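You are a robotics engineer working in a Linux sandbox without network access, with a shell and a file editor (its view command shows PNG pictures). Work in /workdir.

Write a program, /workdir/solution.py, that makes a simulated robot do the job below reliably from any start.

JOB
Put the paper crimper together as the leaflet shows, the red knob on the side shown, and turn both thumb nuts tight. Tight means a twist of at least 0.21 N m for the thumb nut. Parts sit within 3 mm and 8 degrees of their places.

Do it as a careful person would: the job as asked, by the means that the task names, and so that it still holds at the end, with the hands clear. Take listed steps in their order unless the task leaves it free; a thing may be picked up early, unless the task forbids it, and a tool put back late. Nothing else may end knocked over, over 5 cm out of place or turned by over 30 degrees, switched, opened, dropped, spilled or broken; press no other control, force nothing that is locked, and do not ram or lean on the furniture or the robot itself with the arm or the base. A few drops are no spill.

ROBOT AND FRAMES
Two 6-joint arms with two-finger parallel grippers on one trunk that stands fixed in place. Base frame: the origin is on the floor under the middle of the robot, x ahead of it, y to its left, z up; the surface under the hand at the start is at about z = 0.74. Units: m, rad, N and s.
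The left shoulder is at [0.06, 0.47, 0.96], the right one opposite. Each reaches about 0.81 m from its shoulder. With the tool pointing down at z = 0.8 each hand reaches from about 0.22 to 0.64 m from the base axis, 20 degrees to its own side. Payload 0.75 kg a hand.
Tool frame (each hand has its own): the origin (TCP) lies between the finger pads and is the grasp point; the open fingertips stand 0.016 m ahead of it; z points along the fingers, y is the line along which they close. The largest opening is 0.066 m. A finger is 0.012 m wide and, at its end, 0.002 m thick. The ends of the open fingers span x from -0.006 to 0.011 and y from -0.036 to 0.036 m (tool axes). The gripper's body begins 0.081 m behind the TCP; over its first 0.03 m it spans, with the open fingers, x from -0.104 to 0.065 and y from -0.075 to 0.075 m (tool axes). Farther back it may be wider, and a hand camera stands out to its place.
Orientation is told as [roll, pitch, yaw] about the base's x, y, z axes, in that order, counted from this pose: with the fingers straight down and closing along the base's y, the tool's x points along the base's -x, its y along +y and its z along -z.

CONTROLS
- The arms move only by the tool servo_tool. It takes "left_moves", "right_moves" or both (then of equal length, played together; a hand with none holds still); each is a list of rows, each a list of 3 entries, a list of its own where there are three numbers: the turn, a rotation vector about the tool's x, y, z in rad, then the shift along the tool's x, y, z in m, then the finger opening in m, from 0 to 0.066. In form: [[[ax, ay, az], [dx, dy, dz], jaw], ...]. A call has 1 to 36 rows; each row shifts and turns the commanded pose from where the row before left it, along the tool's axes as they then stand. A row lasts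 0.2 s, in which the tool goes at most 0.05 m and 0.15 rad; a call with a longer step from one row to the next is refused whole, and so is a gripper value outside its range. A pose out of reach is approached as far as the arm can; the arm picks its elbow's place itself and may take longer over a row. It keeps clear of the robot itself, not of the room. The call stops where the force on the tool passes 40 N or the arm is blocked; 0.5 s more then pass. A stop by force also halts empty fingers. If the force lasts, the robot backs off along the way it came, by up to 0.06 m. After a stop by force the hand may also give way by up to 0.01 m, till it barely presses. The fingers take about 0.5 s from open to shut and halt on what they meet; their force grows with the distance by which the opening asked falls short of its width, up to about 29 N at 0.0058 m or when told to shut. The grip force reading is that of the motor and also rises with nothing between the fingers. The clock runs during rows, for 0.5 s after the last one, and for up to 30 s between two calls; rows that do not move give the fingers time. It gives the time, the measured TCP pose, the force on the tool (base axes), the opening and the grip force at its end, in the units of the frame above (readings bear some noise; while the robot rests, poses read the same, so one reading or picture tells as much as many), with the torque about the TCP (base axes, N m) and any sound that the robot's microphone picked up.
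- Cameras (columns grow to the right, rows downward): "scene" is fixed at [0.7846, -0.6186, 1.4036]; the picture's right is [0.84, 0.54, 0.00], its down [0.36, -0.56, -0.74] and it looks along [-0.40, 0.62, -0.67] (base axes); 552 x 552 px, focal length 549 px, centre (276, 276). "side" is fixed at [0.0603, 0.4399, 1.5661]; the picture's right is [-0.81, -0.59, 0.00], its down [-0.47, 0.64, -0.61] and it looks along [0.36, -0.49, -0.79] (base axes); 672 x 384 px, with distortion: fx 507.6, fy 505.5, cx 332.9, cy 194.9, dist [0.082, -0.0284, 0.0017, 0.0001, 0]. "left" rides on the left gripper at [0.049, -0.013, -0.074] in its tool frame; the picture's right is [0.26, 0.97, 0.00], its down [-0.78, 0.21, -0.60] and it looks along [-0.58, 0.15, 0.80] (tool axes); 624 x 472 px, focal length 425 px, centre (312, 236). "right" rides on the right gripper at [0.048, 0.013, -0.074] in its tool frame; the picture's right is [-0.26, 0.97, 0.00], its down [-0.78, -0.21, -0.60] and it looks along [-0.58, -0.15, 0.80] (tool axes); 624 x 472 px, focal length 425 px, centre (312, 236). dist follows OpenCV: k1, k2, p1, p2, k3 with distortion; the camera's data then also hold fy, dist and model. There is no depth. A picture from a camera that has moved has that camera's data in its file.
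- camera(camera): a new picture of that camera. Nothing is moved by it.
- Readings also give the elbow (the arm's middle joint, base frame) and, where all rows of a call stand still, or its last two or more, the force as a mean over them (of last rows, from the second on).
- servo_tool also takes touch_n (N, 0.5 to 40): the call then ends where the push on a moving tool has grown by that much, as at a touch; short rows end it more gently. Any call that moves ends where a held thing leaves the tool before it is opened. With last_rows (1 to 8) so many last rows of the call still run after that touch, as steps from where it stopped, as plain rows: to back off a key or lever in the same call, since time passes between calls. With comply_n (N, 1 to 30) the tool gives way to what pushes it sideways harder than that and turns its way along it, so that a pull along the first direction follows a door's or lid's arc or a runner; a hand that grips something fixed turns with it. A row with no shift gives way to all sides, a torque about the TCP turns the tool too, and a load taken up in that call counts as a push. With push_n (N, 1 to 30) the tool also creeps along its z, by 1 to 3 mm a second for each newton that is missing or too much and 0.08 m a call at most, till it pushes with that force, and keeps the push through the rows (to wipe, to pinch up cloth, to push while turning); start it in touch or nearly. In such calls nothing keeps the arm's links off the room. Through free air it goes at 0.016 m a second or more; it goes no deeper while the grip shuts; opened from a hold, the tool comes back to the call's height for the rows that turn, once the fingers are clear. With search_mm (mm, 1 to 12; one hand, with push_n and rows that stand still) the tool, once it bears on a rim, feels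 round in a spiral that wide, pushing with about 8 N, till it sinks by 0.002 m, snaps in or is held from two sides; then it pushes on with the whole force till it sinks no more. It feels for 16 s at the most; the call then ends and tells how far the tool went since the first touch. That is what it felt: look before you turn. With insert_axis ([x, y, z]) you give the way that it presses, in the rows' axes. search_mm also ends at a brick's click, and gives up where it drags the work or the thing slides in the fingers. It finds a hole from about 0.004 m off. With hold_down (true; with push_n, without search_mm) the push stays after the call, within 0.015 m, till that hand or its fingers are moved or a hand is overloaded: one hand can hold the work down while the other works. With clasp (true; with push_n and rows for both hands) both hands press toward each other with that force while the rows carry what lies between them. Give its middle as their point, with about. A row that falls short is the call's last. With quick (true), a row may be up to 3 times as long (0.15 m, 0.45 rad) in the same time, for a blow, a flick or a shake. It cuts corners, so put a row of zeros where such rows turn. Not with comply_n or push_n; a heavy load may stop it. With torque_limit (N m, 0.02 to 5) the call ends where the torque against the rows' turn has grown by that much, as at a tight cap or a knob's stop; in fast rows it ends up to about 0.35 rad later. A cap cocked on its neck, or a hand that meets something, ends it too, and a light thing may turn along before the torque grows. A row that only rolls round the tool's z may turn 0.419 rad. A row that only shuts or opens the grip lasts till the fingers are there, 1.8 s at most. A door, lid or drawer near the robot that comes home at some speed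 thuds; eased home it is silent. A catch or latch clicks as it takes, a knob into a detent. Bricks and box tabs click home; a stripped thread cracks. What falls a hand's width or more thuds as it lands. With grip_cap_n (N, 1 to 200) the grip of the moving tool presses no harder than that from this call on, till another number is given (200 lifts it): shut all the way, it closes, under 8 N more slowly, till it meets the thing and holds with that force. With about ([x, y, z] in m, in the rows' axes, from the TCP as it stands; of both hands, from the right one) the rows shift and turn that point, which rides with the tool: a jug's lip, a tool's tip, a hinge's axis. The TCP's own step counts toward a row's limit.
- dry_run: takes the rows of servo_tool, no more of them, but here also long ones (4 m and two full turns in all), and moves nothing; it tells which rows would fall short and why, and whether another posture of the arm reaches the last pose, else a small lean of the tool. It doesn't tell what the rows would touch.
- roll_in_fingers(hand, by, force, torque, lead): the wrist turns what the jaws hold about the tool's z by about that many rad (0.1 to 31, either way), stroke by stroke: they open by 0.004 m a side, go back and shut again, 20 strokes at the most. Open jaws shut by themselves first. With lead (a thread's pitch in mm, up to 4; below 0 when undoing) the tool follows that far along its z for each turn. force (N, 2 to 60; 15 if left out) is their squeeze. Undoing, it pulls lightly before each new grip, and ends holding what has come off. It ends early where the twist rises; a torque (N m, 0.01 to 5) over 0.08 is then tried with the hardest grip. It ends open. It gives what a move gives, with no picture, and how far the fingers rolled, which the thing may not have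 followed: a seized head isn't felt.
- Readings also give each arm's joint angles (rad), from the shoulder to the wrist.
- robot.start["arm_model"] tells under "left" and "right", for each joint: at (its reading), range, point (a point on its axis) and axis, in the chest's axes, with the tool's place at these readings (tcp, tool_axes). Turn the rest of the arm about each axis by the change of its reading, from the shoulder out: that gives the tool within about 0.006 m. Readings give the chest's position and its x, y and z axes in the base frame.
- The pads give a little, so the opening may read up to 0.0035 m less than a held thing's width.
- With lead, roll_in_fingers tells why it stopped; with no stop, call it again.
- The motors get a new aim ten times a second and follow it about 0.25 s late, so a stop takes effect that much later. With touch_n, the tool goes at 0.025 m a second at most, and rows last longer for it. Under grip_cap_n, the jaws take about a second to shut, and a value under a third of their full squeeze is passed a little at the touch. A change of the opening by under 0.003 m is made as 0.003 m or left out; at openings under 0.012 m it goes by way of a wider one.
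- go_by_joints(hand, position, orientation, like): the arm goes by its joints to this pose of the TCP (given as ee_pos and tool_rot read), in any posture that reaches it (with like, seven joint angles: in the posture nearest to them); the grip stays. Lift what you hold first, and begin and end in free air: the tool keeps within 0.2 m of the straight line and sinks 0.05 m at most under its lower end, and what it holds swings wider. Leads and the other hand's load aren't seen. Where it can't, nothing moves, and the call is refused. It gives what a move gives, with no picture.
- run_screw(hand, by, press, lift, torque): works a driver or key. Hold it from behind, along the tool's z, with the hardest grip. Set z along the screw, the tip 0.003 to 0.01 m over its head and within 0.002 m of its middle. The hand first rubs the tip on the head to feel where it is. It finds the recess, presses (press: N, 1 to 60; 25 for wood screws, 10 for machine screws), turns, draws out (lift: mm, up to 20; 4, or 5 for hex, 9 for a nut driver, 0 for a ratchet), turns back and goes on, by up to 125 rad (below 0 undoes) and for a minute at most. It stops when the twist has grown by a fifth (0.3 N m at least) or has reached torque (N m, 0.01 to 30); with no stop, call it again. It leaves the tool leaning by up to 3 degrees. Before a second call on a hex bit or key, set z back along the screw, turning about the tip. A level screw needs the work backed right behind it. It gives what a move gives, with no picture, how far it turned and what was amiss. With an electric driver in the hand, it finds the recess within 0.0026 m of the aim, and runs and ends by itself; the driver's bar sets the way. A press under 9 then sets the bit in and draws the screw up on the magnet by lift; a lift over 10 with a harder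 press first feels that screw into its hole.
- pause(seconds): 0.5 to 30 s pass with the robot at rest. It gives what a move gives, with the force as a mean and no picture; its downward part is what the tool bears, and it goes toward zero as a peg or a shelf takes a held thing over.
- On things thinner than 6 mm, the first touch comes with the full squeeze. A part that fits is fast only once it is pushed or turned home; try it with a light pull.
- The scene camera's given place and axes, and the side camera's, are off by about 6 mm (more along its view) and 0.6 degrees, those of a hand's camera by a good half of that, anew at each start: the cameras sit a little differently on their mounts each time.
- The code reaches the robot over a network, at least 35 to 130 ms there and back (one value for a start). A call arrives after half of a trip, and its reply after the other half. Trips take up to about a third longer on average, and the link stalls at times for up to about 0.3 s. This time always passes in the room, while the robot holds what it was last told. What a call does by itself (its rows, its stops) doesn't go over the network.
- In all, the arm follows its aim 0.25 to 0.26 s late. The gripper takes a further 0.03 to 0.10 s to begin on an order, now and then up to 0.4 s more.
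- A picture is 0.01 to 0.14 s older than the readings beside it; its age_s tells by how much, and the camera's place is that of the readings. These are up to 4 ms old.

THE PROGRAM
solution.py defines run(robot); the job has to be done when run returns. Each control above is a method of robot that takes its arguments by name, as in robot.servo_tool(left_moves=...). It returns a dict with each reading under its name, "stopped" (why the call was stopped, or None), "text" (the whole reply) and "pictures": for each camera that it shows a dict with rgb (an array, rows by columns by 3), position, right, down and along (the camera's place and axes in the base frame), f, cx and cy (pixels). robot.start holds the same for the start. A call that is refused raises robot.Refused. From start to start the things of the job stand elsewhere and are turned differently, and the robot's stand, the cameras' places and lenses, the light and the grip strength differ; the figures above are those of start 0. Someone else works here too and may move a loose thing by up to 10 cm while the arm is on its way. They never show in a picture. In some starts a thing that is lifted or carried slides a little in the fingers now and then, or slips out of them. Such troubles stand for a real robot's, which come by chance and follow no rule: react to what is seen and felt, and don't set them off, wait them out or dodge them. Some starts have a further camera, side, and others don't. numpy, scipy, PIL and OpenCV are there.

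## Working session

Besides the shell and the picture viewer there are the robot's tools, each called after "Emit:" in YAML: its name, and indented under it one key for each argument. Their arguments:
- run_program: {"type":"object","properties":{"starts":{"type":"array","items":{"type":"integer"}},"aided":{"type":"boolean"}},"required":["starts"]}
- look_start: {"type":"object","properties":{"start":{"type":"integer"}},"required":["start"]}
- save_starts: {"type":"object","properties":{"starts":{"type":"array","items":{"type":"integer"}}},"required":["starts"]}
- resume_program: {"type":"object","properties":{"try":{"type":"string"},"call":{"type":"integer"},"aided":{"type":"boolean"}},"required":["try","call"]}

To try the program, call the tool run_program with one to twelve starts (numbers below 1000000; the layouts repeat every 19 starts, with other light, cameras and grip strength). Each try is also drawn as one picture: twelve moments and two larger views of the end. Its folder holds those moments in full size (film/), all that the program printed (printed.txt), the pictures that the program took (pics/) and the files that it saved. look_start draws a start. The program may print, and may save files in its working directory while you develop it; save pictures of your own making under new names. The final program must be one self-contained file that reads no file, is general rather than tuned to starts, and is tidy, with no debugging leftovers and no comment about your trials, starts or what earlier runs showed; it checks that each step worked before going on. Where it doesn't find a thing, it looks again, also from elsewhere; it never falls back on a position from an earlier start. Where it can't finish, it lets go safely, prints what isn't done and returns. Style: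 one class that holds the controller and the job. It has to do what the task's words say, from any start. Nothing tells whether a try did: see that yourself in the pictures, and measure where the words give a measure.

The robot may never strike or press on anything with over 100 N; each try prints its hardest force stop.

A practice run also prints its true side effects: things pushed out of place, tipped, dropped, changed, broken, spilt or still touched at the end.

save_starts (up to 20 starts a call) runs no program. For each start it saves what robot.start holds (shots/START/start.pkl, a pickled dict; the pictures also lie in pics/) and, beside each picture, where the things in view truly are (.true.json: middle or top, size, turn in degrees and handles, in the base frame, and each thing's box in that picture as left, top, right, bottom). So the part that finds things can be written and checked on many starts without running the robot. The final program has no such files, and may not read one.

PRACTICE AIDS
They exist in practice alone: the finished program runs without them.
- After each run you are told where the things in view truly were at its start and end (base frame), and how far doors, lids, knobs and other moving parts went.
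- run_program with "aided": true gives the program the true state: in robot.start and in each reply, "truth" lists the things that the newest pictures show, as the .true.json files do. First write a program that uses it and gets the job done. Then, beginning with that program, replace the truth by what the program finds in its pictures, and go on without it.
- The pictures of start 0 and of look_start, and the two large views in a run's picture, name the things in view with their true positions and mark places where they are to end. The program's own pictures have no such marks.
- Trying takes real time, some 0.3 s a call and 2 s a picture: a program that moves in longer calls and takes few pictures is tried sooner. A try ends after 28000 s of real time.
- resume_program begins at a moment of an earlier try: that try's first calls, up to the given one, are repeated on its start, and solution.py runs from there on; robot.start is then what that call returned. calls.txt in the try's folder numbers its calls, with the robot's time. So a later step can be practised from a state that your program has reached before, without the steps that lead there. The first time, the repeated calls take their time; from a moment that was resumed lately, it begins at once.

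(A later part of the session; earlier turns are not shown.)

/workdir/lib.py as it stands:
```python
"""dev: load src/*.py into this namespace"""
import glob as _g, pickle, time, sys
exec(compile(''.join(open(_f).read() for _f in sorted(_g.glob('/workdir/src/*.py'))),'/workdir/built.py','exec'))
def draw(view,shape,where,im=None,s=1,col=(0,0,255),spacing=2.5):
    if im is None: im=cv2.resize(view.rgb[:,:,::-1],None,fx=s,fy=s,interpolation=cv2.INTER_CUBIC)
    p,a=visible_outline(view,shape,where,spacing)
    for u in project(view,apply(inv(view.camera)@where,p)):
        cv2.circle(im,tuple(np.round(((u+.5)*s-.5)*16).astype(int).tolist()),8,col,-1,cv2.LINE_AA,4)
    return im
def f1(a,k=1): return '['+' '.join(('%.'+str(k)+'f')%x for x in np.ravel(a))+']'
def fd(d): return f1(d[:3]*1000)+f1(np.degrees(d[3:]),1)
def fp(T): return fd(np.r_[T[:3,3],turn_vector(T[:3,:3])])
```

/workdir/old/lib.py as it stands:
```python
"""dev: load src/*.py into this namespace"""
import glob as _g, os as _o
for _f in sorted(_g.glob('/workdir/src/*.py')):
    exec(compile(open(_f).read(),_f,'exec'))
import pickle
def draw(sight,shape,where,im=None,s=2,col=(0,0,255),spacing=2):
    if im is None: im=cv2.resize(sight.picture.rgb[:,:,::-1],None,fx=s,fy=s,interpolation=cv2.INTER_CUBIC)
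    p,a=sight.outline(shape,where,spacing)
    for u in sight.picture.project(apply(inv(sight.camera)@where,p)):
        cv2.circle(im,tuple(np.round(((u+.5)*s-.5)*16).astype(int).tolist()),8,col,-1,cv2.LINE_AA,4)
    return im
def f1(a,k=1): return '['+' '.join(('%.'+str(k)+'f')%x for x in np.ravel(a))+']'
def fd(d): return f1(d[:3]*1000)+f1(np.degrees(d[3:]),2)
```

```bash
cd /workdir && cat src/87_nut.py && cat src/80_plan.py
```

```text
    # Turning the nuts

    def orbit(self, arm, roll, **options):
        """Turns the wrist to a roll, about the axis of the nut between the fingers."""
        pivot, course = inv(NUT.grips[0].tool)[:3, 3], []
        for angle in np.linspace(arm.q[5], roll, int(abs(roll - arm.q[5]) / 0.135) + 2)[1:]:
            q = np.r_[arm.q[:5], angle]
            shift = apply(self.tool(arm), pivot) - apply(self.tool(arm, q), pivot)
            course.append(q + self.joint_step(arm, np.r_[shift, 0, 0, 0], shoulder=False))
        return self.follow(arm, course, **options)

    def round_nut(self, part):
        """The upright tool pose in which the fingers are round a nut, at the start of a stroke."""
        tool = pose((self.frame() @ part.seat)[:3, 3]) @ NUT.grips[0].tool
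        for _ in range(3):
            tool = tool @ inv(NUT.grips[0].tool) @ turned((self.joints(part.arm, tool)[5] + self.STROKE) * Z)
            tool = tool @ NUT.grips[0].tool
        return tool

    def sight_nut(self, part):
        """Finds a nut on its stud from close by, which tells how far down it is and how the frame has slid."""
        view, where = self.look(part.arm), self.frame() @ part.seat
        found = rated_fit(view, NUT, where, spread((3, 3, 1.5), (0, 0, 12)))
        if found.good:
            part.seat = lifted(part.seat, (found.pose - where)[2, 3])
            self.place_frame(pose((found.pose - where)[:3, 3]) @ self.frame(), 1 * MM, 0.02)
        return found.good

    def on_nut(self, arm):
        return abs(arm.opening - NUT.grips[0].width + 1.5 * MM) < 3.5 * MM

    def wrench(self, arm):
        """Inches a gripped nut on, also past a slip of the fingers, and says whether it then resists as a tight one."""
        self.relax(arm)
        twists = [0]
        while len(twists) < 30 and arm.aim[5] < JOINT_RANGE[1, 5] and self.on_nut(arm):
            self.drive(arm, [arm.aim + (0.01 if arm.twist > self.TIGHT else 0.03) * ROLL], rest=1)
            twists.append(arm.twist)
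            if min(twists[-2:]) > self.TIGHT:
                return True
        return False

    def screw_down(self, part):
        """Turns a nut on its stud, stroke by stroke, and says whether it ends tight."""
        arm, tight = part.arm, False
        self.make_way(arm)
        arm.jaw = 0.042
        self.travel(arm, self.within_reach(arm, lifted(self.round_nut(part), 0.03)))
        self.check_frame(self.look(arm))
        for _ in range(18):
            if not self.sight_nut(part):
                break
            if length(difference(self.tool(arm), self.round_nut(part))[:3]) > 6 * MM:
                self.glide(arm, self.round_nut(part), speed=0.04)
            self.settle(arm, self.round_nut(part), 1.2 * MM, tries=3)
            self.relax(arm)
            self.set_jaw(arm, 0)
            if self.on_nut(arm):
                tight = not self.orbit(arm, self.STROKE, torque_limit=0.25) and self.wrench(arm)
            self.relax(arm)
            if not self.on_nut(arm):
                break
            self.set_jaw(arm, 0.042)
            if tight:
                tight = self.sight_nut(part)
                break
            self.orbit(arm, -self.STROKE)
        self.let_go(arm, arm.opening + 6 * MM, 0.04)
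        self.check_frame(self.snap(arm))
        return tight

    # Planning grips and ways

    def reaches(self, arm, tool, give=0.0):
        """Whether a tool pose is within the joints' range, or nearly, with the hand clear of the robot's trunk."""
        q = self.joints(arm, tool)
        hand = np.vstack([apply(where, shape.skin) for shape, where in hand_solids(tool, 0.04)])
        return np.abs(np.clip(q, *JOINT_RANGE) - q).max() <= give and (hand[:, ::2] > TRUNK_EDGE).any(axis=1).all()

    def room(self, solids, things):
        """The least gap between some solids and the things or the ground, which they may come nearer to."""
        return min(min([self.height(*one) + 3 * MM] + [gap(*one, *other) for other in things]) for one in solids)

    def strain(self, arm, tools):
        """What speaks against each of some tool poses: leaning, stretching and a camera that looks back."""
        lean = np.arccos(np.clip(-tools[:, 2, 2], -1, 1))
        wrists = tools[:, :3, 3] - HAND_LENGTH * tools[:, :3, 2] - arm.shoulder
        stretch = np.linalg.norm(wrists, axis=1)
        cost = lean**2 + 30 * np.maximum(stretch - 0.555, 0) ** 2 + 0.02 * (tools[:, :3, 0] * wrists).sum(axis=1)
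        return np.where((stretch < REACH - 0.004) & (lean < 50 * DEG), cost, np.inf)

    def easiest(self, arm, tools, opening, things, wanted, hover, extra=0):
        """The cost and the index of the best tool pose that the arm reaches with room for the hand."""
        costs, best = self.strain(arm, tools) + extra, (np.inf, None)
        for index in np.argsort(costs)[:40]:
            if costs[index] >= best[0]:
                break
            if all(self.reaches(arm, tools[index] @ pose(-back * Z)) for back in (0, hover)):
                room = self.room(hand_solids(tools[index], opening), things)
                cost = costs[index] + 60 * max(wanted - room, 0)
                if room > wanted - 5 * MM and cost < best[0]:
                    best = cost, index
        return best

    def endings(self, part, goals):
        """All the poses in which a part meets some goals, and the cost of being left tilted in each."""
        goals, twins = np.reshape(goals, (-1, 4, 4)), np.array(part.sort.twins)
        return (goals[:, None] @ twins).reshape(-1, 4, 4), np.repeat(2.5 * (1 - goals[:, 2, 2]), len(twins))

    def plan(self, arm, part, goals, choice, stay=0.0):
        """The best of a choice of grips by which an arm can take a part and bring it to one of the goals.

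        Stay is the price of turning the hand from where it is.
        """
        twins, things, best = np.array(part.sort.twins), self.things(but=part), Record(cost=np.inf)
        starts, (ends, tilts) = part.pose @ twins, self.endings(part, goals)
        bounds = [self.strain(arm, starts @ grip.tool).min() + grip.cost
                  + (self.strain(arm, ends @ grip.tool) + tilts).min(initial=np.inf) for grip in choice]
        for bound, grip in sorted(zip(bounds, choice), key=lambda pair: pair[0]):
            if bound >= best.cost:
                break
            tools = starts @ grip.tool
            turning = stay * np.linalg.norm(tools[:, :3, :3] - self.tool(arm)[:3, :3], axis=(1, 2))
            taking, start = self.easiest(arm, tools, grip.width + 8 * MM, things, 5 * MM, self.HOVER, turning)
            if start is None:
                continue
            leaving, end = self.easiest(arm, ends @ grip.tool, grip.width + 6 * MM, things, 3.5 * MM, 0.02, tilts)
            if taking + leaving + grip.cost < best.cost:
                best = Record(cost=taking + leaving + grip.cost, arm=arm, grip=grip, start=starts[start], end=ends[end],
                              twin=twins[end % len(twins)], tool=tools[start])
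        return best if best.cost < np.inf else None

    def frame_way(self):
        """The frame all along its way to the work spot, and the room that a hand needs beside the crimper there."""
        way = [self.frame()] + line(self.frame(), self.spot, 0.02, 0.1)
        return [(FRAME, where) for where in way] + [(YARD, self.spot)]

    def berths(self, arm, part):
        """Poses in which an arm may leave a part on the mat: handy for its own arm, or else to pass it on to that."""
        shape, chosen = part.sort.shape, []
        places = np.mgrid[0.25:0.7:0.015, -0.42:0.42:0.015, MAT_TOP + 0.01:1].reshape(3, -1).T
        own, other = (np.linalg.norm((places - one.shoulder)[:, :2], axis=1) for one in (part.arm, arm))
        room = np.minimum(self.inside_mat(places) + 0.012, clearance(self.things(but=part), places)) - shape.radius
        handy = (clearance(self.frame_way(), places) > shape.radius + 0.028) & (own < 0.56)
        costs = np.maximum(other, 0.52) + np.maximum(own, 0.52) + 0.1 * own + 5 * np.maximum(0.025 - room, 0)
        if arm is part.arm:
            costs += np.where(handy, 0.3 * np.linalg.norm(places - self.spot[:3, 3], axis=1), np.inf)
        costs += np.where((room < 0.012) | (own < 0.28), np.inf, 0.04 * ~handy)
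        while len(chosen) < 3 and costs.min() < np.inf:
            chosen.append(places[costs.argmin(), :2])
            costs[np.linalg.norm(places[:, :2] - chosen[-1], axis=1) < 0.025] = np.inf
        rotations = [turn(yaw * DEG * Z) @ turn(np.multiply(tilt, DEG))
                     for yaw in range(0, 360, 15) for tilt in part.sort.tilts]
        return [pose((*place, MAT_TOP + 1.5 * MM - (shape.corners @ rotation[2]).min()), rotation)
                for place in chosen for rotation in rotations]

    def within_reach(self, arm, tool):
        """A tool pose, drawn level toward the shoulder as far as the arm needs."""
        wrist = tool[:3, 3] - HAND_LENGTH * tool[:3, 2] - arm.shoulder
        excess = length(wrist[:2]) - np.sqrt((REACH - 0.006) ** 2 - wrist[2] ** 2)
        return pose(-max(excess, 0) * unit(wrist * [1, 1, 0])) @ tool

    def travel(self, arm, goal):
        """Takes the hand and what it holds to a pose, no higher than it must to pass over everything."""
        if not arm.in_step:
            self.jump(arm, arm.told)
        start, things = self.tool(arm), self.things()
        for level in np.arange(0.82, 0.96, 0.015):
            first, last = (self.within_reach(arm, lifted(tool, max(level - tool[2, 3], 0))) for tool in (start, goal))
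            a, b = self.joints(arm, first), self.joints(arm, last)
            across = np.linspace(a, b, int(max(np.abs(b - a).max() / 0.11, length((last - first)[:3, 3]) / 0.03)) + 2)
            if all(self.room(self.load(arm, self.tool(arm, q)), things) > 16 * MM for q in across):
                break
        up, down = ([self.joints(arm, tool) for tool in line(*ends, 0.02, 0.1)]
                    for ends in ((start, first), (last, goal)))
        return self.follow(arm, up + list(across[1:]) + down)

    def park(self, arm):
        if not arm.parked:
            self.travel(arm, pose(HOME * [1, arm.side, 1], DOWN))
            arm.jaw = OPEN
            self.jump(arm, pose(HOME * [1, arm.side, 1], DOWN))
            arm.parked = True

    def make_way(self, arm):
        self.park(self.arms[-arm.side])

    def load(self, arm, tool):
        """The solids of a hand at a pose and of what it holds."""
        held = [(arm.held.part.sort.shape, tool @ arm.held.pose)] if arm.held else []
        return hand_solids(tool, max(arm.opening, arm.jaw)) + held
```

```bash
cd /workdir && cat src/60_arm.py && cat src/40_parts.py
```

```text
class CrimperAssembly:
    """Controls both arms and does the job."""

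    # How far an arm's errors (joint offsets, shoulder shift) may stray from one picture to the next.
    DRIFT = np.array([0.8e-3] * 6 + [0.35 * MM] * 3)
    HOVER = 0.06  # how far short of a grip the hand stops to look
    STROKE = 2.05  # how far the wrist rolls each way with a nut
    TIGHT = 0.34  # the twist to be read at a tight nut: what is asked for, with the wrist's friction and a margin

    def __init__(self, robot):
        self.robot = robot
        self.errors = np.zeros(21)  # joint offsets and shoulder shift of each arm; the frame's x, y and yaw
        self.doubt = np.diag(np.r_[([0.02] * 3 + [0.035] * 3 + [3 * MM] * 3) * 2, 0, 0, 0] ** 2)
        self.arms = {side: Record(name=name, side=side, shoulder=np.array([0.06, 0.47 * side, 0.96]),
                                  share=slice(first, first + 9), jaw=OPEN, held=None, parked=False)
                     for name, side, first in (("left", 1, 0), ("right", -1, 9))}
        self.parts = [Record(sort=sort, arm=self.arms[side], seat=pose(np.multiply(seat, MM)), entry=entry * MM,
                             pose=None, studied=0, seated=False, tight=False)
                      for sort, side, seat, entry in LEAFLET]
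        self.crimper, self.cradles, self.mat, self.spot, self.frame_lost = FRAME, [], None, None, False
        self.read(robot.start)
        for arm in self.arms.values():
            arm.view = make_view(robot.start["pictures"][arm.name])
            arm.mount = inv(self.tool(arm)) @ arm.view.camera

    # Moving the arms

    def read(self, reply):
        for arm in self.arms.values():
            rotation = Rotation.from_euler("xyz", reply[f"{arm.name}_tool_rot"]).as_matrix() @ DOWN
            arm.q = backward(arm.shoulder, pose(reply[f"{arm.name}_ee_pos"], rotation))
            arm.opening, arm.twist = reply[f"{arm.name}_opening"], -rotation[:, 2] @ reply[f"{arm.name}_wrist_torque"]
        return reply

    def tool(self, arm, q=None, errors=None):
        """The tool's true pose, now or at other joint readings."""
        errors = (self.errors if errors is None else errors)[arm.share]
        return forward(arm.shoulder + errors[6:], (arm.q if q is None else q) + errors[:6])

    def joints(self, arm, tool):
        """The joint readings at which the tool truly has a pose."""
        errors = self.errors[arm.share]
        return backward(arm.shoulder + errors[6:], tool) - errors[:6]

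    def jump(self, arm, tool):
        """Goes to a pose by the robot's own planner, which also settles where the arm is told to be."""
        angles = Rotation.from_matrix(tool[:3, :3] @ DOWN).as_euler("xyz")
        self.read(self.robot.go_by_joints(hand=arm.name, position=tool[:3, 3].tolist(), orientation=angles.tolist()))
        self.rebase(arm, backward(arm.shoulder, tool), exactly=True)

    def rebase(self, arm, aim, exactly):
        """Notes where the robot now has an arm aimed."""
        arm.aim, arm.told, arm.way, arm.in_step = aim, forward(arm.shoulder, aim), np.zeros(6), exactly

    def drive(self, arm, aims, rest=0, **options):
        """Plays a list of joint aims and says whether the arm went through with them."""
        rows, arm.parked = [], False
        for aim in aims:
            for after in line(arm.told, forward(arm.shoulder, aim), 0.048, 0.145):
                step = inv(arm.told) @ after
                spin, shift = turn_vector(step[:3, :3]).round(3), step[:3, 3].round(4)
                rows.append([spin.tolist(), shift.tolist(), arm.jaw])
                arm.told = arm.told @ pose(shift, turn(spin))
            arm.aim = aim
        rows += [[[0, 0, 0], [0, 0, 0], arm.jaw]] * rest
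        for first in range(0, len(rows), 36):
            reply = self.read(self.robot.servo_tool(**{f"{arm.name}_moves": rows[first:first + 36]}, **options))
            if reply["stopped"] or "out of reach" in reply["text"]:
                self.rebase(arm, arm.q - joint_lag(arm.q, 0), exactly=False)
                return False
        return True

    def follow(self, arm, course, trust=0.0, **options):
        """Leads the joints through a list of readings, aiming past each joint's sag and friction.

        A joint that keeps its way is trusted to keep its present lag, up to a limit off the usual one.
        """
        lag, last, aims = arm.q - arm.aim, arm.q, []
        trusted = np.clip(lag - joint_lag(arm.q, arm.way), -trust, trust)
        for q in course:
            moved = np.abs(q - last) > 0.002
            way = np.where(moved, np.sign(q - last), arm.way)
            trusted[way != arm.way] = 0
            lag = np.where(moved, joint_lag(q, way) + trusted, lag)
            arm.way, last = way, np.where(moved, q, last)
            aims.append(q - lag)
        return self.drive(arm, aims, **options)

    def relax(self, arm):
        """Takes back whatever force the arm puts on the things it touches."""
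        arm.way = np.zeros(6)
        return self.drive(arm, [arm.q - joint_lag(arm.q, arm.way)])

    def glide(self, arm, goal, speed=0.06):
        """Moves the tool along a straight line."""
        course = [self.joints(arm, tool) for tool in line(self.tool(arm), goal, 0.2 * speed, 0.08)]
        return self.follow(arm, course)

    def joint_step(self, arm, step, shoulder):
        """The change of the joints for a small step; if the shoulder is to rest, the wrist gives a little instead."""
        weights = np.r_[np.full(3, 1 / (0.3 * MM)), np.full(3, 1 / 0.006)]
        slopes = weights[:, None] * derivative(lambda q: self.tool(arm, q), arm.q) * [1, shoulder, 1, 1, 1, 1]
        return np.linalg.solve(slopes.T @ slopes + np.eye(6) / 0.02**2, slopes.T @ (weights * step))

    def nudge(self, arm, step):
        """Makes a small step, if possible without reversing the shoulder through its wide friction."""
        change = self.joint_step(arm, step, shoulder=True)
        if -0.012 < change[1] * arm.way[1] < 0:
            change = self.joint_step(arm, step, shoulder=False)
        return self.follow(arm, [arm.q + change], trust=0.012)

    def settle(self, arm, goal, within, tries=6):
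        """Nudges the tool until it is within a distance of a pose sideways, and nearly so in height and turn."""
        for _ in range(tries):
            error = difference(self.tool(arm), goal)
            if length(error[:2]) < within and abs(error[2]) < within + 0.7 * MM and length(error[3:]) < 1.2 * DEG:
                return True
            self.nudge(arm, 0.8 * error)
        return False
# The crimper's frame has its origin on the mat under the rollers' axis, x away from the robot and y along
# the rollers. Every other part has its origin in its middle and lies, when in place, along those axes.

def frame_solid():
    pieces = [rounded_box((-80, 45), (-75, 75), (0, 14.2), 4.2)]
    for side in (1, -1):
        ys = side * 52, side * 64
        pieces.append(box((-6.35, 6.35), ys, (14.2, 34)))
        for half in (1, -1):
            cheek = half * 6.35, half * 26
            pieces += [box(cheek, ys, (14.2, 34)),
                       np.vstack([box(cheek, ys, (34, 91)), box((half * 8.35, half * 26), ys, (94,))])]
        pieces += [lathe([(2.9, 94), (2.9, 114.5), (0.8, 117)], -17 * side, 58 * side, 16),
                   lathe([(7, 14.2), (7, 41.1)], -54, 30 * side),
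                   lathe([(2.85, 41.1), (2.85, 49.3), (1.5, 51.1)], -54, 30 * side, 16)]
    return solid(pieces)


def plate_solid(x, y, z, hole_x, hole_y):
    rims = [(ring(3.6, face * z, side * hole_x, side * hole_y), face * Z) for side in (1, -1) for face in (1, -1)]
    return solid([box((-x, x), (-y, y), (-z, z))], rims)


def roller_solid(knob):
    profiles = [[(15.15, -45), (15.15, 45)], [(8, 45), (8, 51)], [(8, -45), (8, -51)], [(6, 51), (6, 72)],
                [(6, -51), (6, -86 if knob else -72)]]
    if knob:
        profiles.append([(19.6, -86), (21, -87.4), (21, -100.6), (19.6, -102)])
    return solid([lathe(profile)[:, [0, 2, 1]] for profile in profiles])


def block_solid(z):
    flanges = [box((-10.9, 10.9), (6.55 * side, 10.45 * side), (3.1 - z, z - 3.1)) for side in (1, -1)]
    return solid([box((-6, 6), (-6.55, 6.55), (-z, z))] + flanges)


def nut_solid():
    return solid([lathe([(14.1, -3.7), (14.1, 7.5)], sides=12), lathe([(7, -7.5), (7, -3.7)], sides=12)],
                 [(ring(3.2, 7.5 * face), face * Z) for face in (1, -1)])


def finger_pieces(side):
    waist = box((-19, 18.4), (4.8, 23.9), (-34,))
    pieces = [np.vstack([box((-1.5, 8.5), (0, 1.55), (16,)), waist]),
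              np.vstack([waist, box((-28, 29), (6, 26), (-48, -58)), box((-20, 20), (7, 26), (-72,))])]
    return [piece * [1, side, 1] for piece in pieces]


FRAME = frame_solid()
YARD = solid([box((-50, 50), (-125, 95), (0, 60))])
FINGERS = {side: solid(finger_pieces(side)) for side in (1, -1)}
PALM = solid([box((-24, 24), (-75, 75), (-98, -72)), box((20, 65), (-24, 24), (-90, -68)),
              box((-114, -35), (-27, 27), (-135, -94)), box((-38, 25), (-30, 30), (-220, -85))])
OPEN, MAT_TOP, TABLE_TOP, FEET = 0.066, 0.749, 0.74, 0.9 * MM
CRADLE = solid([box((-13, 13), (-5, 5), (-16, 6))] + [box((6.5 * s, 13 * s), (-5, 5), (6, 16)) for s in (1, -1)])


def hand_solids(tool, opening):
    return [(PALM, tool)] + [(FINGERS[side], tool @ pose(side * opening / 2 * Y)) for side in (1, -1)]


def sort_of(name, shape, colours, lies, yaws, slack, anchor=(0, 0, 0), **more):
    """A sort of thing. It may lie with any (tilt, clearance over the ground) at any yaw, give or take the slack.

    The anchor is the middle of its first colour. Twins are the turns that make no difference to it. Where it
    catches it is wiggled by so many mm along and across the rollers, and it is let go a drop above its seat.
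    Left at one of its tilts, it falls upright.
    """
    lies = [(turn(yaw * DEG * Z) @ turn(np.multiply(tilt, DEG)), height * MM) for tilt, height in lies for yaw in yaws]
    return Record(name=name, shape=shape, colours=colours, lies=lies, slack=slack, anchor=np.multiply(anchor, MM),
                  **{"wiggles": IN_SLOT, "drop": 0, "tilts": [FLAT], "spare_grips": [], **more})


def grips(axis, point, width, depth, leans, skews=(0,), pinch=3.5):
    """Tool poses in a part's axes that close along an axis, with the fingertips a depth past a point."""
    return [Record(width=width * MM, cost=10 * (skew_ * DEG) ** 2,
                   tool=pose(np.multiply(point, MM), turn(lean * DEG * axis) @ np.c_[np.cross(way, -Z), way, -Z])
                   @ turned(skew_ * DEG * X) @ pose(np.array([-pinch, 0, depth - 16]) * MM))
            for way in (axis, -axis) for lean in leans for skew_ in skews]


def turns(axis, count):
    return [turned(2 * np.pi * k / count * axis) for k in range(count)]


def roller_sort(name, knob, colours, lies, yaws, anchor):
    return sort_of(name, roller_solid(knob), colours, lies, yaws, spread(3, (2, 0, 3)), anchor,
                   grips=grips(X, (0, 0, 0), 30.3, 7, (0, -8, 8, -16, 16)),
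                   twins=[a @ b for a in turns(Y, 45) for b in turns(Z, 1 if knob else 2)])


def plate_sort(name, colour, x, *sizes):
    return sort_of(name, plate_solid(x, *sizes), [colour], [(FLAT, 6), (FLAT, 0)], range(0, 180, 10), spread(3, 4),
                   grips=grips(X, (0, 0, 0), 2 * x, 4, range(-20, 21, 5), (0, -5, 5, -10, 10)), twins=turns(Z, 2),
                   wiggles=ON_PIN)


def block_sort(name, colour, z):
    leans = range(-90, 90, 5)
    return sort_of(name, block_solid(z), [colour], [(FLAT, 0), ((0, 90, 0), 0), ((90, 0, 0), 0)], range(0, 180, 15),
                   spread(1.2, 6), grips=grips(Y, (0, 0, 0), 20.9, 1.5, leans), drop=5.5 * MM,
                   spare_grips=grips(X, (0, 8.5, 0), 21.8, 4, leans) + grips(X, (0, -8.5, 0), 21.8, 4, leans),
                   twins=[a @ b for a in turns(X, 2) for b in turns(Z, 2)],
                   tilts=[FLAT, (15, 0, 0), (-15, 0, 0), (0, 20, 0), (0, -20, 0)])


FLAT = (0, 0, 0)
IN_SLOT, ON_PIN = [(3, 0), (5, 1), (7, 2.5)], [(3, 1.5), (4.5, 3), (6.5, 4)]
STAND = sort_of("frame", FRAME, ["blue"], [(FLAT, 0)], range(0, 360, 12), spread(6, (3, 3, 5)), (-10, 0, 25),
                grips=[grip for y in (58, -58) for axis, x, width in ((X, 0, 52), (Y, -16, 12))
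                       for grip in grips(axis, (x, y, 50), width, 6, range(-40, 41, 4))])
REST = sort_of("cradle", CRADLE, ["wood"], [(FLAT, 0)], [0], spread(1.5, 1))
KNOB_ROLLER = roller_sort("knob roller", True, ["red", "pale"], [(FLAT, 7), ((-2.5, 0, 0), 0)], range(0, 360, 8),
                          (0, -94, 0))
PLAIN_ROLLER = roller_sort("plain roller", False, ["pale"], [(FLAT, 13), (FLAT, 0)], range(0, 180, 8), (0, 0, 0))
BRIDGE = plate_sort("bridge", "yellow", 26, 70, 4.5, -17, 58)
FEED_PLATE = plate_sort("feed plate", "wood", 20.9, 45, 4.8, 0, 30)
BRASS = block_sort("brass block", "yellow", 9.25)
NYLON = block_sort("nylon block", "pale", 7.8)
NUT = sort_of("thumb nut", nut_solid(), ["orange"], [(FLAT, 0)], [0], spread(1.5, (2, 2, 10)),
              grips=grips(Y, (0, 0, 0), 27.3, 0.5, (0, -10, 10, -20, 20)), twins=turns(Z, 12), wiggles=ON_PIN)

# The leaflet's steps: the sort of part, the side of the hand, the part's seat in the frame and the height at
# which it first meets a pin, a slot or a stud (mm).
LEAFLET = [(FEED_PLATE, 1, (-54, 0, 45.9), 55.9), (KNOB_ROLLER, -1, (0, 0, 40), 102),
           (BRASS, 1, (0, 58, 55.3), 103.3), (BRASS, -1, (0, -58, 55.3), 103.3), (PLAIN_ROLLER, -1, (0, 0, 70.6), 102),
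           (NYLON, 1, (0, 58, 84.4), 101.8), (NYLON, -1, (0, -58, 84.4), 101.8), (BRIDGE, 1, (0, 0, 98.5), 121.5),
           (NUT, 1, (-17, 58, 115.3), 124.5), (NUT, -1, (17, -58, 115.3), 124.5)]
THREAD = 5 * MM  # how far a nut screws down from there

# How the finished crimper is moved: to either side by a grip under that side's nut, and ahead by a push on its base.
PULLS = {side: grips(side * X, (0, 58 * side, 34), 52, 6, [-40])[:1] for side in (1, -1)}
PUSH = pose(np.array([-80, 0, 9]) * MM, turn(-28 * DEG * Y) @ DOWN) @ pose(np.array([1.5, 0, -16]) * MM)

# Where the left hand waits, and where it looks from: x, y, z, yaw and pitch. The right one is its mirror image.
HOME = np.array([0.24, 0.42, 1.0])
STATIONS = [(0.24, 0.34, 0.98, 0, 0), (0.24, 0.10, 0.98, 0, 0), (0.36, 0.17, 0.95, -40, -8), (0.42, 0.40, 0.97, -80, 0),
            (0.45, 0.24, 0.96, -100, 8)]
```

```bash
cd /workdir && cat src/85_hand.py; cat build; cat sub.py
```

```text
    # Taking and leaving parts

    def set_jaw(self, arm, opening):
        arm.jaw = min(opening, OPEN)
        return self.drive(arm, [], rest=1)

    def relocate(self, part, view, widely):
        """Finds a loose part again in a close view, near its last place or else anywhere in the view."""
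        sort = part.sort
        self.orient(view, self.things(but=part))
        finds = [rated_fit(view, sort, part.pose, 1.5 * sort.slack)]
        if widely or not finds[0].good:
            finds += self.search(view, sort, 0.35)
        finds = [found for found in finds if found.good and found.shown > 0.2]
        if finds:
            part.pose = max(finds, key=lambda found: found.merit - 3 * length((found.pose - part.pose)[:3, 3])).pose
        return bool(finds)

    def hover(self, arm, part, goals, choice):
        """Brings the open hand over a part, looking and planning anew until it is there; gives the plan, if any."""
        plan, seen = self.plan(arm, part, goals, choice), False
        for look in range(1, 7):
            if plan is None:
                break
            error = difference(self.tool(arm), plan.tool @ pose(-self.HOVER * Z))
            if seen and length(error[:3]) < 0.018 and length(error[3:]) < 15 * DEG:
                return plan
            self.make_way(arm)
            arm.jaw = OPEN
            self.travel(arm, plan.tool @ pose(-self.HOVER * Z))
            view = self.look(arm)
            seen = self.relocate(part, view, widely=True)
            if not seen:
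                part.pose = None
                break
            self.spot_cradles([view], 0.5)
            plan = self.plan(arm, part, goals, choice, stay=0.05 * look)
        return None

    def close_in(self, arm, part, plan):
        """Puts the fingers round a part, after a last look from just above it; says whether it was still there."""
        room = self.room(hand_solids(plan.tool, plan.grip.width + 16 * MM)[1:], self.things(but=part))
        arm.jaw = min(plan.grip.width + np.clip(16 * MM + 2 * (room - 4 * MM), 8 * MM, 16 * MM), OPEN)
        skin = apply(inv(plan.tool) @ plan.start, part.sort.shape.skin)
        self.glide(arm, plan.tool @ pose((skin[np.abs(skin[:, 0]) < 0.06, 2].min() - 22 * MM) * Z))
        part.pose = plan.start
        if not self.relocate(part, self.look(arm), widely=False) or length((part.pose - plan.start)[:3, 3]) > 6 * MM:
            return False
        goal = pose((part.pose - plan.start)[:3, 3]) @ plan.tool
        self.glide(arm, goal, speed=0.04)
        self.settle(arm, goal, 1.2 * MM, tries=3)
        return True

    def take(self, arm, part, goals, choice):
        """Grips a part so that it can be brought to a goal, and lifts it; gives the plan if the hand then holds it."""
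        plan = self.hover(arm, part, goals, choice)
        if plan is None or not self.close_in(arm, part, plan):
            return None
        self.set_jaw(arm, 0)
        gripped, lay = self.tool(arm), part.pose
        if -4.5 * MM < arm.opening - plan.grip.width < 2 * MM:
            arm.held, part.pose = Record(part=part, pose=inv(plan.grip.tool), width=arm.opening), None
            arm.held.pose[[0, 2], 3] = (inv(gripped) @ lay)[[0, 2], 3]
            self.glide(arm, self.within_reach(arm, lifted(gripped, 0.035)))
            if self.inspect(arm, self.look(arm), 2.5):
                return plan
            if self.holds(arm):
                self.glide(arm, lifted(gripped, 1.5 * MM))
        part.pose = lay
        self.let_go(arm, plan.grip.width + 10 * MM, self.HOVER)
        return None

    def holds(self, arm):
        return arm.held is not None and arm.opening > arm.held.width - 5 * MM

    def inspect(self, arm, view, slack):
        """Finds how the held part sits between the fingers, and says whether it is still there."""
        if not self.holds(arm):
            return False
        held, sort = arm.held, arm.held.part.sort
        self.orient(view, self.things())
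        for scale in (slack, 5):
            basis = adjoint(inv(held.pose)) @ (scale * spread((1, 0.3, 1), (1, 2, 0.8)))
            basis[3:][np.diag(sort.slack)[3:] == 0] = 0
            found = rated_fit(view, sort, view.tool @ held.pose, basis)
            if found.there:
                held.pose = inv(view.tool) @ found.pose
                return True
        return False

    def let_go(self, arm, opening, back):
        """Opens the fingers and draws them back along their length."""
        self.set_jaw(arm, opening)
        arm.held = None
        self.glide(arm, self.within_reach(arm, self.tool(arm) @ pose(-back * Z)), speed=0.08)

    def put_down(self, arm):
        """Sets what a hand holds, if it still does, down at a berth and looks how it lies."""
        held, part = arm.held, arm.held.part
        if self.holds(arm):
            ends, tilts = self.endings(part, self.berths(arm, part))
            _, end = self.easiest(arm, ends @ inv(held.pose), held.width + 7 * MM, self.things(), 3 * MM, 0.02, tilts)
            if end is None:
                raise RuntimeError(f"there is no place to put the {part.sort.name} down")
            self.travel(arm, self.within_reach(arm, lifted(ends[end] @ inv(held.pose), 0.02)))
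        if not self.holds(arm):
            arm.held = None
            return
        self.inspect(arm, self.look(arm), 1.5)
        self.glide(arm, ends[end] @ inv(held.pose), speed=0.03)
        self.settle(arm, ends[end] @ inv(held.pose), 1.5 * MM, tries=2)
        self.let_go(arm, held.width + 12 * MM, 0.05)
        part.pose = ends[end]
        self.set_jaw(arm, OPEN)
        if not self.relocate(part, self.look(arm), widely=True):
            part.pose = None

    # Lowering parts into the frame

    def over_seat(self, part, twin, height):
        """The tool pose that holds a part over its seat with its middle at a height in the frame."""
        return self.frame() @ lifted(part.seat, height - part.seat[2, 3]) @ twin @ inv(part.arm.held.pose)

    def held_height(self, arm):
        return (inv(self.frame()) @ self.tool(arm) @ arm.held.pose)[2, 3]

    def vantages(self, arm, tool):
        """Poses at and about a given one, best first, from which the camera sees the frame past the hand's load."""
        def merit(shift):
            there = pose(shift) @ tool
            if shift.any() and not (self.reaches(arm, there) and self.room(self.load(arm, there), things) > 0.01):
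                return -np.inf
            view = Record(**vars(arm.view), arm=arm, q=self.joints(arm, there), opening=arm.opening)
            shape = self.landmark(view)
            count = len(visible_outline(view, shape, self.frame(), 3.0)[0])
            return min(count * (1 if shape is FRAME else 0.75), 160) - 800 * length(shift)

        things = self.things()
        shifts = np.vstack([np.zeros(3), MM * ring(35, 20, sides=8), MM * ring(70, 20, sides=12)])
        return [pose(shift) @ tool for shift in sorted(shifts, key=merit, reverse=True)[:3]]

    def line_up(self, part, twin):
        """Sights a held part and the frame in one picture, then holds the part just over its way in."""
        arm = part.arm
        for vantage in self.vantages(arm, self.over_seat(part, twin, part.entry + 12 * MM)):
            self.travel(arm, vantage)
            view = self.look(arm)
            if not self.inspect(arm, view, 1.2):
                return False
            if self.check_frame(view):
                break
        lowest = self.over_seat(part, twin, part.seat[2, 3] + part.sort.drop)
        if (self.frame_lost or not self.reaches(arm, lowest, give=0.05)
                or self.room(hand_solids(lowest, arm.opening), self.things()) < -2 * MM):
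            return False
        if length((lowest - self.tool(arm))[:2, 3]) > 0.01:
            self.travel(arm, self.over_seat(part, twin, part.entry + 12 * MM))
        self.glide(arm, self.over_seat(part, twin, part.entry + 4 * MM))
        self.settle(arm, self.over_seat(part, twin, part.entry + 3 * MM), 0.8 * MM, tries=2)
        return True

    def wiggle(self, arm, tool, along, across):
        """Leads the hand to and fro about a pose, along the rollers and across them."""
        phases = np.linspace(0, 2 * np.pi, 25)
        steps = np.c_[across * np.sin(2 * phases), along * np.sin(phases), 0 * phases] @ self.frame()[:3, :3].T
        return self.follow(arm, [self.joints(arm, pose(step) @ tool) for step in steps])

    def lower(self, part, twin):
        """Lowers a lined-up part to just over its seat, wiggling it where it catches; says whether it went in."""
        arm, last = part.arm, part.seat[2, 3] + part.sort.drop
        through = max(last, part.entry - 11 * MM)
        for height in np.linspace(through, last, int((through - last) / (13 * MM) + 0.7) + 1):
            goal = self.over_seat(part, twin, height)
            self.glide(arm, goal, speed=0.025)
            for along, across in np.multiply(part.sort.wiggles, MM):
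                if self.held_height(arm) > height + 4.5 * MM:
                    self.wiggle(arm, goal, along, across)
            if self.held_height(arm) > height + 4.5 * MM or not self.holds(arm):
                return False
        if self.held_height(arm) > last + 1.5 * MM:
            self.nudge(arm, np.r_[(last - self.held_height(arm)) * Z, 0, 0, 0])
        return True

    def check_seat(self, part):
        """Looks, if need be from two places, whether a part that was let go is in its seat or sticks above it."""
        arm, shape = part.arm, part.sort.shape
        for step in ((0.02, 0, 0.015), (0, 0, 0)):
            part.pose = self.frame() @ part.seat
            view = self.look(arm)
            self.check_frame(view)
            self.orient(view, self.things(but=part))
            found = rated_fit(view, part.sort, self.frame() @ part.seat, spread((1, 1, 2), 1.5))
            if found.there and length(found.twist[:3]) < 4 * MM:
                part.pose, part.seated = None, True
                pieces = [apply(part.seat, piece) for piece in shape.pieces] * (part.sort is not NUT)
                self.crimper = solid([piece / MM for piece in self.crimper.pieces + pieces])
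                return True
            arm.jaw = OPEN
            self.glide(arm, self.within_reach(arm, pose(step) @ self.tool(arm)))
        rise = part.entry - part.seat[2, 3]
        found = rated_fit(view, part.sort, lifted(part.pose, rise / 2), spread((2, 2, rise / MM / 3 + 2), 5))
        part.pose = found.pose if found.good else None
        return False

    def insert(self, part, twin):
        """Puts a held part into the frame, or else down again; says whether it is seated."""
        arm = part.arm
        for _ in range(3):
            if not self.line_up(part, twin):
                break
            if self.lower(part, twin):
                self.let_go(arm, arm.held.width + 7 * MM, max(0.04, 0.125 - part.seat[2, 3]))
                return self.check_seat(part)
            self.glide(arm, self.over_seat(part, twin, part.entry + 12 * MM), speed=0.04)
            self.place_frame(self.frame(), 2 * MM, 0.02)
        self.put_down(arm)
        return False
#!/bin/bash
# build: src/*.py -> final.py (and solution.py with argument "go")
cd /workdir; cat src/*.py > final.py
python - <<'P'
import ast
s=open('/workdir/final.py').read(); ast.parse(s)
for i,l in enumerate(s.split('\n')):
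    if len(l)>120: print('long',i+1,len(l))
print(len(s.split('\n')),'lines')
P
[ "$1" = go ] && cp final.py solution.py
[ "$1" = dev ] && cp full.py solution.py
true
def sub(f,a,b):
    s=open('/workdir/src/'+f).read(); assert s.count(a)==1,(f,s.count(a),a); open('/workdir/src/'+f,'w').write(s.replace(a,b))
```

```bash
cd /workdir && cat /tmp/s2.py; cat /tmp/s.py; cat off.py | head -60; cat devrun.py | head -80; ls runs | tail -30
```

```text
from lib import *
import glob,re
def st(x,y,a):
    T=pose((x/1e3,y/1e3,0),turn(a*DEG*Z))
    return [round(length((apply(T,np.array(p)*MM)-[0.06,0.47*s,0])[:2])*1000) for p,s in(((-17,58,0),1),((17,-58,0),-1))]
for d in sorted(glob.glob('runs/04[78]_*')+glob.glob('runs/05[45]_*')):
    L=open(d+'/log.txt').read()
    f=lambda pat:[st(*map(float,m)) for m in re.findall(pat+r'.*-> None \[(\S+) (\S+) (\S+)\]',L)]
    head=L.split('>put_back')[0]
    print(d[5:],'hauls',len(re.findall(r' haul ',head)),'spot',re.findall(r'>draw_frame (\[.*?\])',head)[:1],'feed',f(' install feed'),'bridge',f(' install bridge'),'tighten',f(' tighten thumb'))
from lib import *
from rec import load
import glob,re
out=[]
for d in sorted(glob.glob('runs/04[78]_*')+glob.glob('runs/05[45]_*')):
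    R=load(d+'/rec.pkl'); first={}
    for l in open(d+'/log.txt'):
        m=re.match(r'\s*(\d+)\s+\d+\s+orbit (.) 2\.05',l)
        if not m: continue
        n=int(m[1]); s={'l':'left','r':'right'}[m[2]]; sh=np.array([0.06,0.47*(1 if s=='left' else -1),0.96])
        if R[n][2]['stopped']: continue
        P=lambda k:np.array(R[k][2][s+'_ee_pos'])
        k=n-3
        while R[k][0]=='camera': k-=1
        wr=length(P(n)+[0,0,HAND_LENGTH]-sh)
        out.append((wr*1000,(P(n-1)-P(k))[2]*1000,(P(n)-P(n-1))[2]*1000,s not in first,int(d.split('start')[1]))); first[s]=1
out=np.array(out); np.save('/tmp/s.npy',out)
for lo,hi in((540,565),(565,572),(572,577),(577,582),(582,586),(586,600)):
    o=out[(out[:,0]>=lo)&(out[:,0]<hi)]
    if len(o): print(lo,hi,len(o),'relax dz %.1f sd %.1f min %.1f'%(o[:,1].mean(),o[:,1].std(),o[:,1].min()),'orbit dz %.1f sd %.1f max %.1f'%(o[:,2].mean(),o[:,2].std(),o[:,2].max()),'first:',f1(np.sort(o[o[:,3]>0][:,2])[-5:]))
"""dev: offline replay helpers"""
from lib import *
from rec import *
import glob
class Fake:
    def __init__(s,start): s.start=start
def replay(d):
    R=load(d+'/rec.pkl'); st=unpack(R[0][2]); c=CrimperAssembly(Fake(st)); V=[]; truth={}
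    for name,kw,r,tag in R[1:]:
        if name=='camera':
            r=unpack(r); c.robot.camera=lambda camera: r
            a=c.arms[1 if kw['camera']=='left' else -1]; v=c.snap(a); v.tag=tag; v.truth=r.get('truth',[]); V.append(v)
        elif 'left_ee_pos' in r: c.read(r)
    return c,V
def truths(V):
    T=[]
    for v in V:
        for t in v.truth:
            if not any(o['name']==t['name'] and length(np.subtract(o['centre'],t['centre']))<.004 for o in T): T.append(t)
    return T
KEY={'knob roller':'knob','plain roller':'plain','bridge':'bridge','feed plate':'feed','thumb nut':'nut','brass block':'brass','nylon block':'nylon'}
SORTS={s.name:s for s in (KNOB_ROLLER,PLAIN_ROLLER,BRIDGE,FEED_PLATE,NUT,BRASS,NYLON)}
def restored(path):
    class U(pickle.Unpickler):
        def persistent_load(_,k): return SORTS[k]
    c=CrimperAssembly.__new__(CrimperAssembly); c.__dict__.update(U(open(path,'rb')).load()); return c
def view_at(c,d,n,n0=0):
    """the view of camera call n of a run, with the arm readings of that moment"""
    R=load(d+'/rec.pkl')
    for name,kw,r,tag in R[:n-n0+1]:
        if 'left_ee_pos' in r: c.read(r)
    assert name=='camera',name
    r=unpack(r); c.robot=Record(camera=lambda camera:r)
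    return c.look(c.arms[1 if kw['camera']=='left' else -1])
"""dev: logging + checkpoints around the controller"""
import sys,os; sys.path.insert(0,'/workdir')
import lib
from lib import *
from rec import Rec,load,unpack
SORTS={s.name:s for s in (KNOB_ROLLER,PLAIN_ROLLER,BRIDGE,FEED_PLATE,NUT,BRASS,NYLON)}
LOG=open('log.txt','w')
class Dev(CrimperAssembly):
    depth=0
    def log(s,*a):
        print('%4d %5.0f '%(s.robot.n+s.n0,s.robot.last.get('time_s',0))+' '*Dev.depth+' '.join(map(str,a)),file=LOG,flush=True)
    def save(s,name):
        d={k:v for k,v in s.__dict__.items() if k not in('robot',)}
        class P(pickle.Pickler):
            def persistent_id(_,o):
                if isinstance(o,Record) and getattr(o,'name',None) in SORTS and hasattr(o,'lies'): return o.name
        with open('state_%d.pkl'%(s.robot.n+s.n0),'wb') as f: P(f).dump(d)
        s.log('CHECKPOINT',name)
    def restore(s,path):
        class U(pickle.Unpickler):
            def persistent_load(_,k): return SORTS[k]
        s.__dict__.update(U(open(path,'rb')).load()); s.n0=int(path.split('_')[-1][:-4])
        for a in s.arms.values():
            if not hasattr(a,'view'): a.view=make_view(unpack(load(os.path.dirname(path)+'/rec.pkl')[0][2])['pictures'][a.name])
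        for p in s.parts: p.__dict__.setdefault('studied',0)
    def read(s,r):
        if r.get('stopped') or 'out of reach' in r.get('text','') or 'sound' in r.get('text','').lower():
            s.log('!!',r.get('stopped'),[l for l in r['text'].split('\n') if not l.startswith(('left_','right_','time_s','chest'))])
        return super().read(r)
def brief(x):
    if isinstance(x,Record):
        if hasattr(x,'match'): return 'm%.2f n%d %s'%(x.match,x.count,fd(x.twist))+(' f%.2f s%.2f'%(x.fill,x.shown) if hasattr(x,'fill') else '')
        if hasattr(x,'grip'): return 'plan c%.2f lean %.0f>%.0f at %s'%(x.cost,np.degrees(np.arccos(-x.tool[2,2])),np.degrees(np.arccos(-(x.end@x.grip.tool)[2,2])),f1(x.start[:3,3]*1000,0))
        if hasattr(x,'sort'): return x.sort.name.split()[0]+'.'+x.arm.name[0]
        if hasattr(x,'shoulder'): return x.name[0]
        return ''
    if isinstance(x,np.ndarray) and x.shape==(4,4): return f1(x[:3,3]*1000,0)
    if isinstance(x,(bool,np.bool_,type(None),str,int)): return str(x)
    if isinstance(x,float): return '%.4f'%x
    return ''
def wrap(name,extra=None,enter=False):
    f=getattr(CrimperAssembly,name,None)
    if f is None: return
    def g(s,*a,**k):
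        if enter: s.log('>'+name,*[brief(x) for x in a])
        Dev.depth+=1
        try: r=f(s,*a,**k)
        finally: Dev.depth-=1
        s.log(name,*[brief(x) for x in a],'->',brief(r),extra(s,*a) if extra else '')
        return r
    setattr(Dev,name,g)
err=lambda s,a,g,*_:fd(difference(s.tool(a),g))
for n in('travel','glide','settle','wiggle'): wrap(n,err)
for n in('plan','sight_frame','line_up','lower','let_go','close_in','hover','find_frame','wrench'): wrap(n)
wrap('check_seat'); wrap('orbit',lambda s,a,*_:'jaw %.1f T %.2f z %.1f'%(a.opening*1000,a.twist,(s.tool(a)[2,3]-MAT_TOP)*1000))
wrap('sight_nut',lambda s,p:'z %.1f frame %s'%(p.seat[2,3]*1000,f1(s.errors[18:]*[1000,1000,57.3])))
wrap('relocate',lambda s,p,*_:fp(p.pose) if p.pose is not None else '')
wrap('inspect',lambda s,a,*_:fp(a.held.pose) if a.held else '')
wrap('set_jaw',lambda s,a,*_:'%.1f'%(a.opening*1000))
wrap('sweep'); wrap('study')
for n in('take','put_down','insert'): wrap(n,enter=True)
def check(name):
    f=getattr(Dev,name)
    def g(s,*a):
        s.save(name); return f(s,*a)
    setattr(Dev,name,g)
for n in('draw_frame','install','shift','tighten','put_back'): wrap(n,lambda s,*_:f1(s.errors[18:]*[1000,1000,57.3]),enter=True); check(n)
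def rf(*a):
    r=_fit(*a); FITS.append(r); return r
FITS=[]
def tell(name):
    f=getattr(Dev,name)
    def g(s,*a,**k):
        FITS.clear(); r=f(s,*a,**k)
        if FITS: s.log('  fit',*[brief(x) for x in FITS[:2]])
        return r
    setattr(Dev,name,g)
for n in('check_seat','inspect'): tell(n)
_fit=lib.rated_fit; lib.rated_fit=rf
def start(robot,state=None):
048_start145
048_start147
048_start148
048_start149
048_start153
049_start200
049_start201
049_start202
049_start203
049_start204
049_start205
049_start206
050_start200
051_start149
052_start149
053_start149
054_start207
054_start210
054_start211
054_start212
054_start215
054_start216
054_start219
055_start210
055_start213
055_start214
055_start217
055_start226
055_start229
055_start238
```

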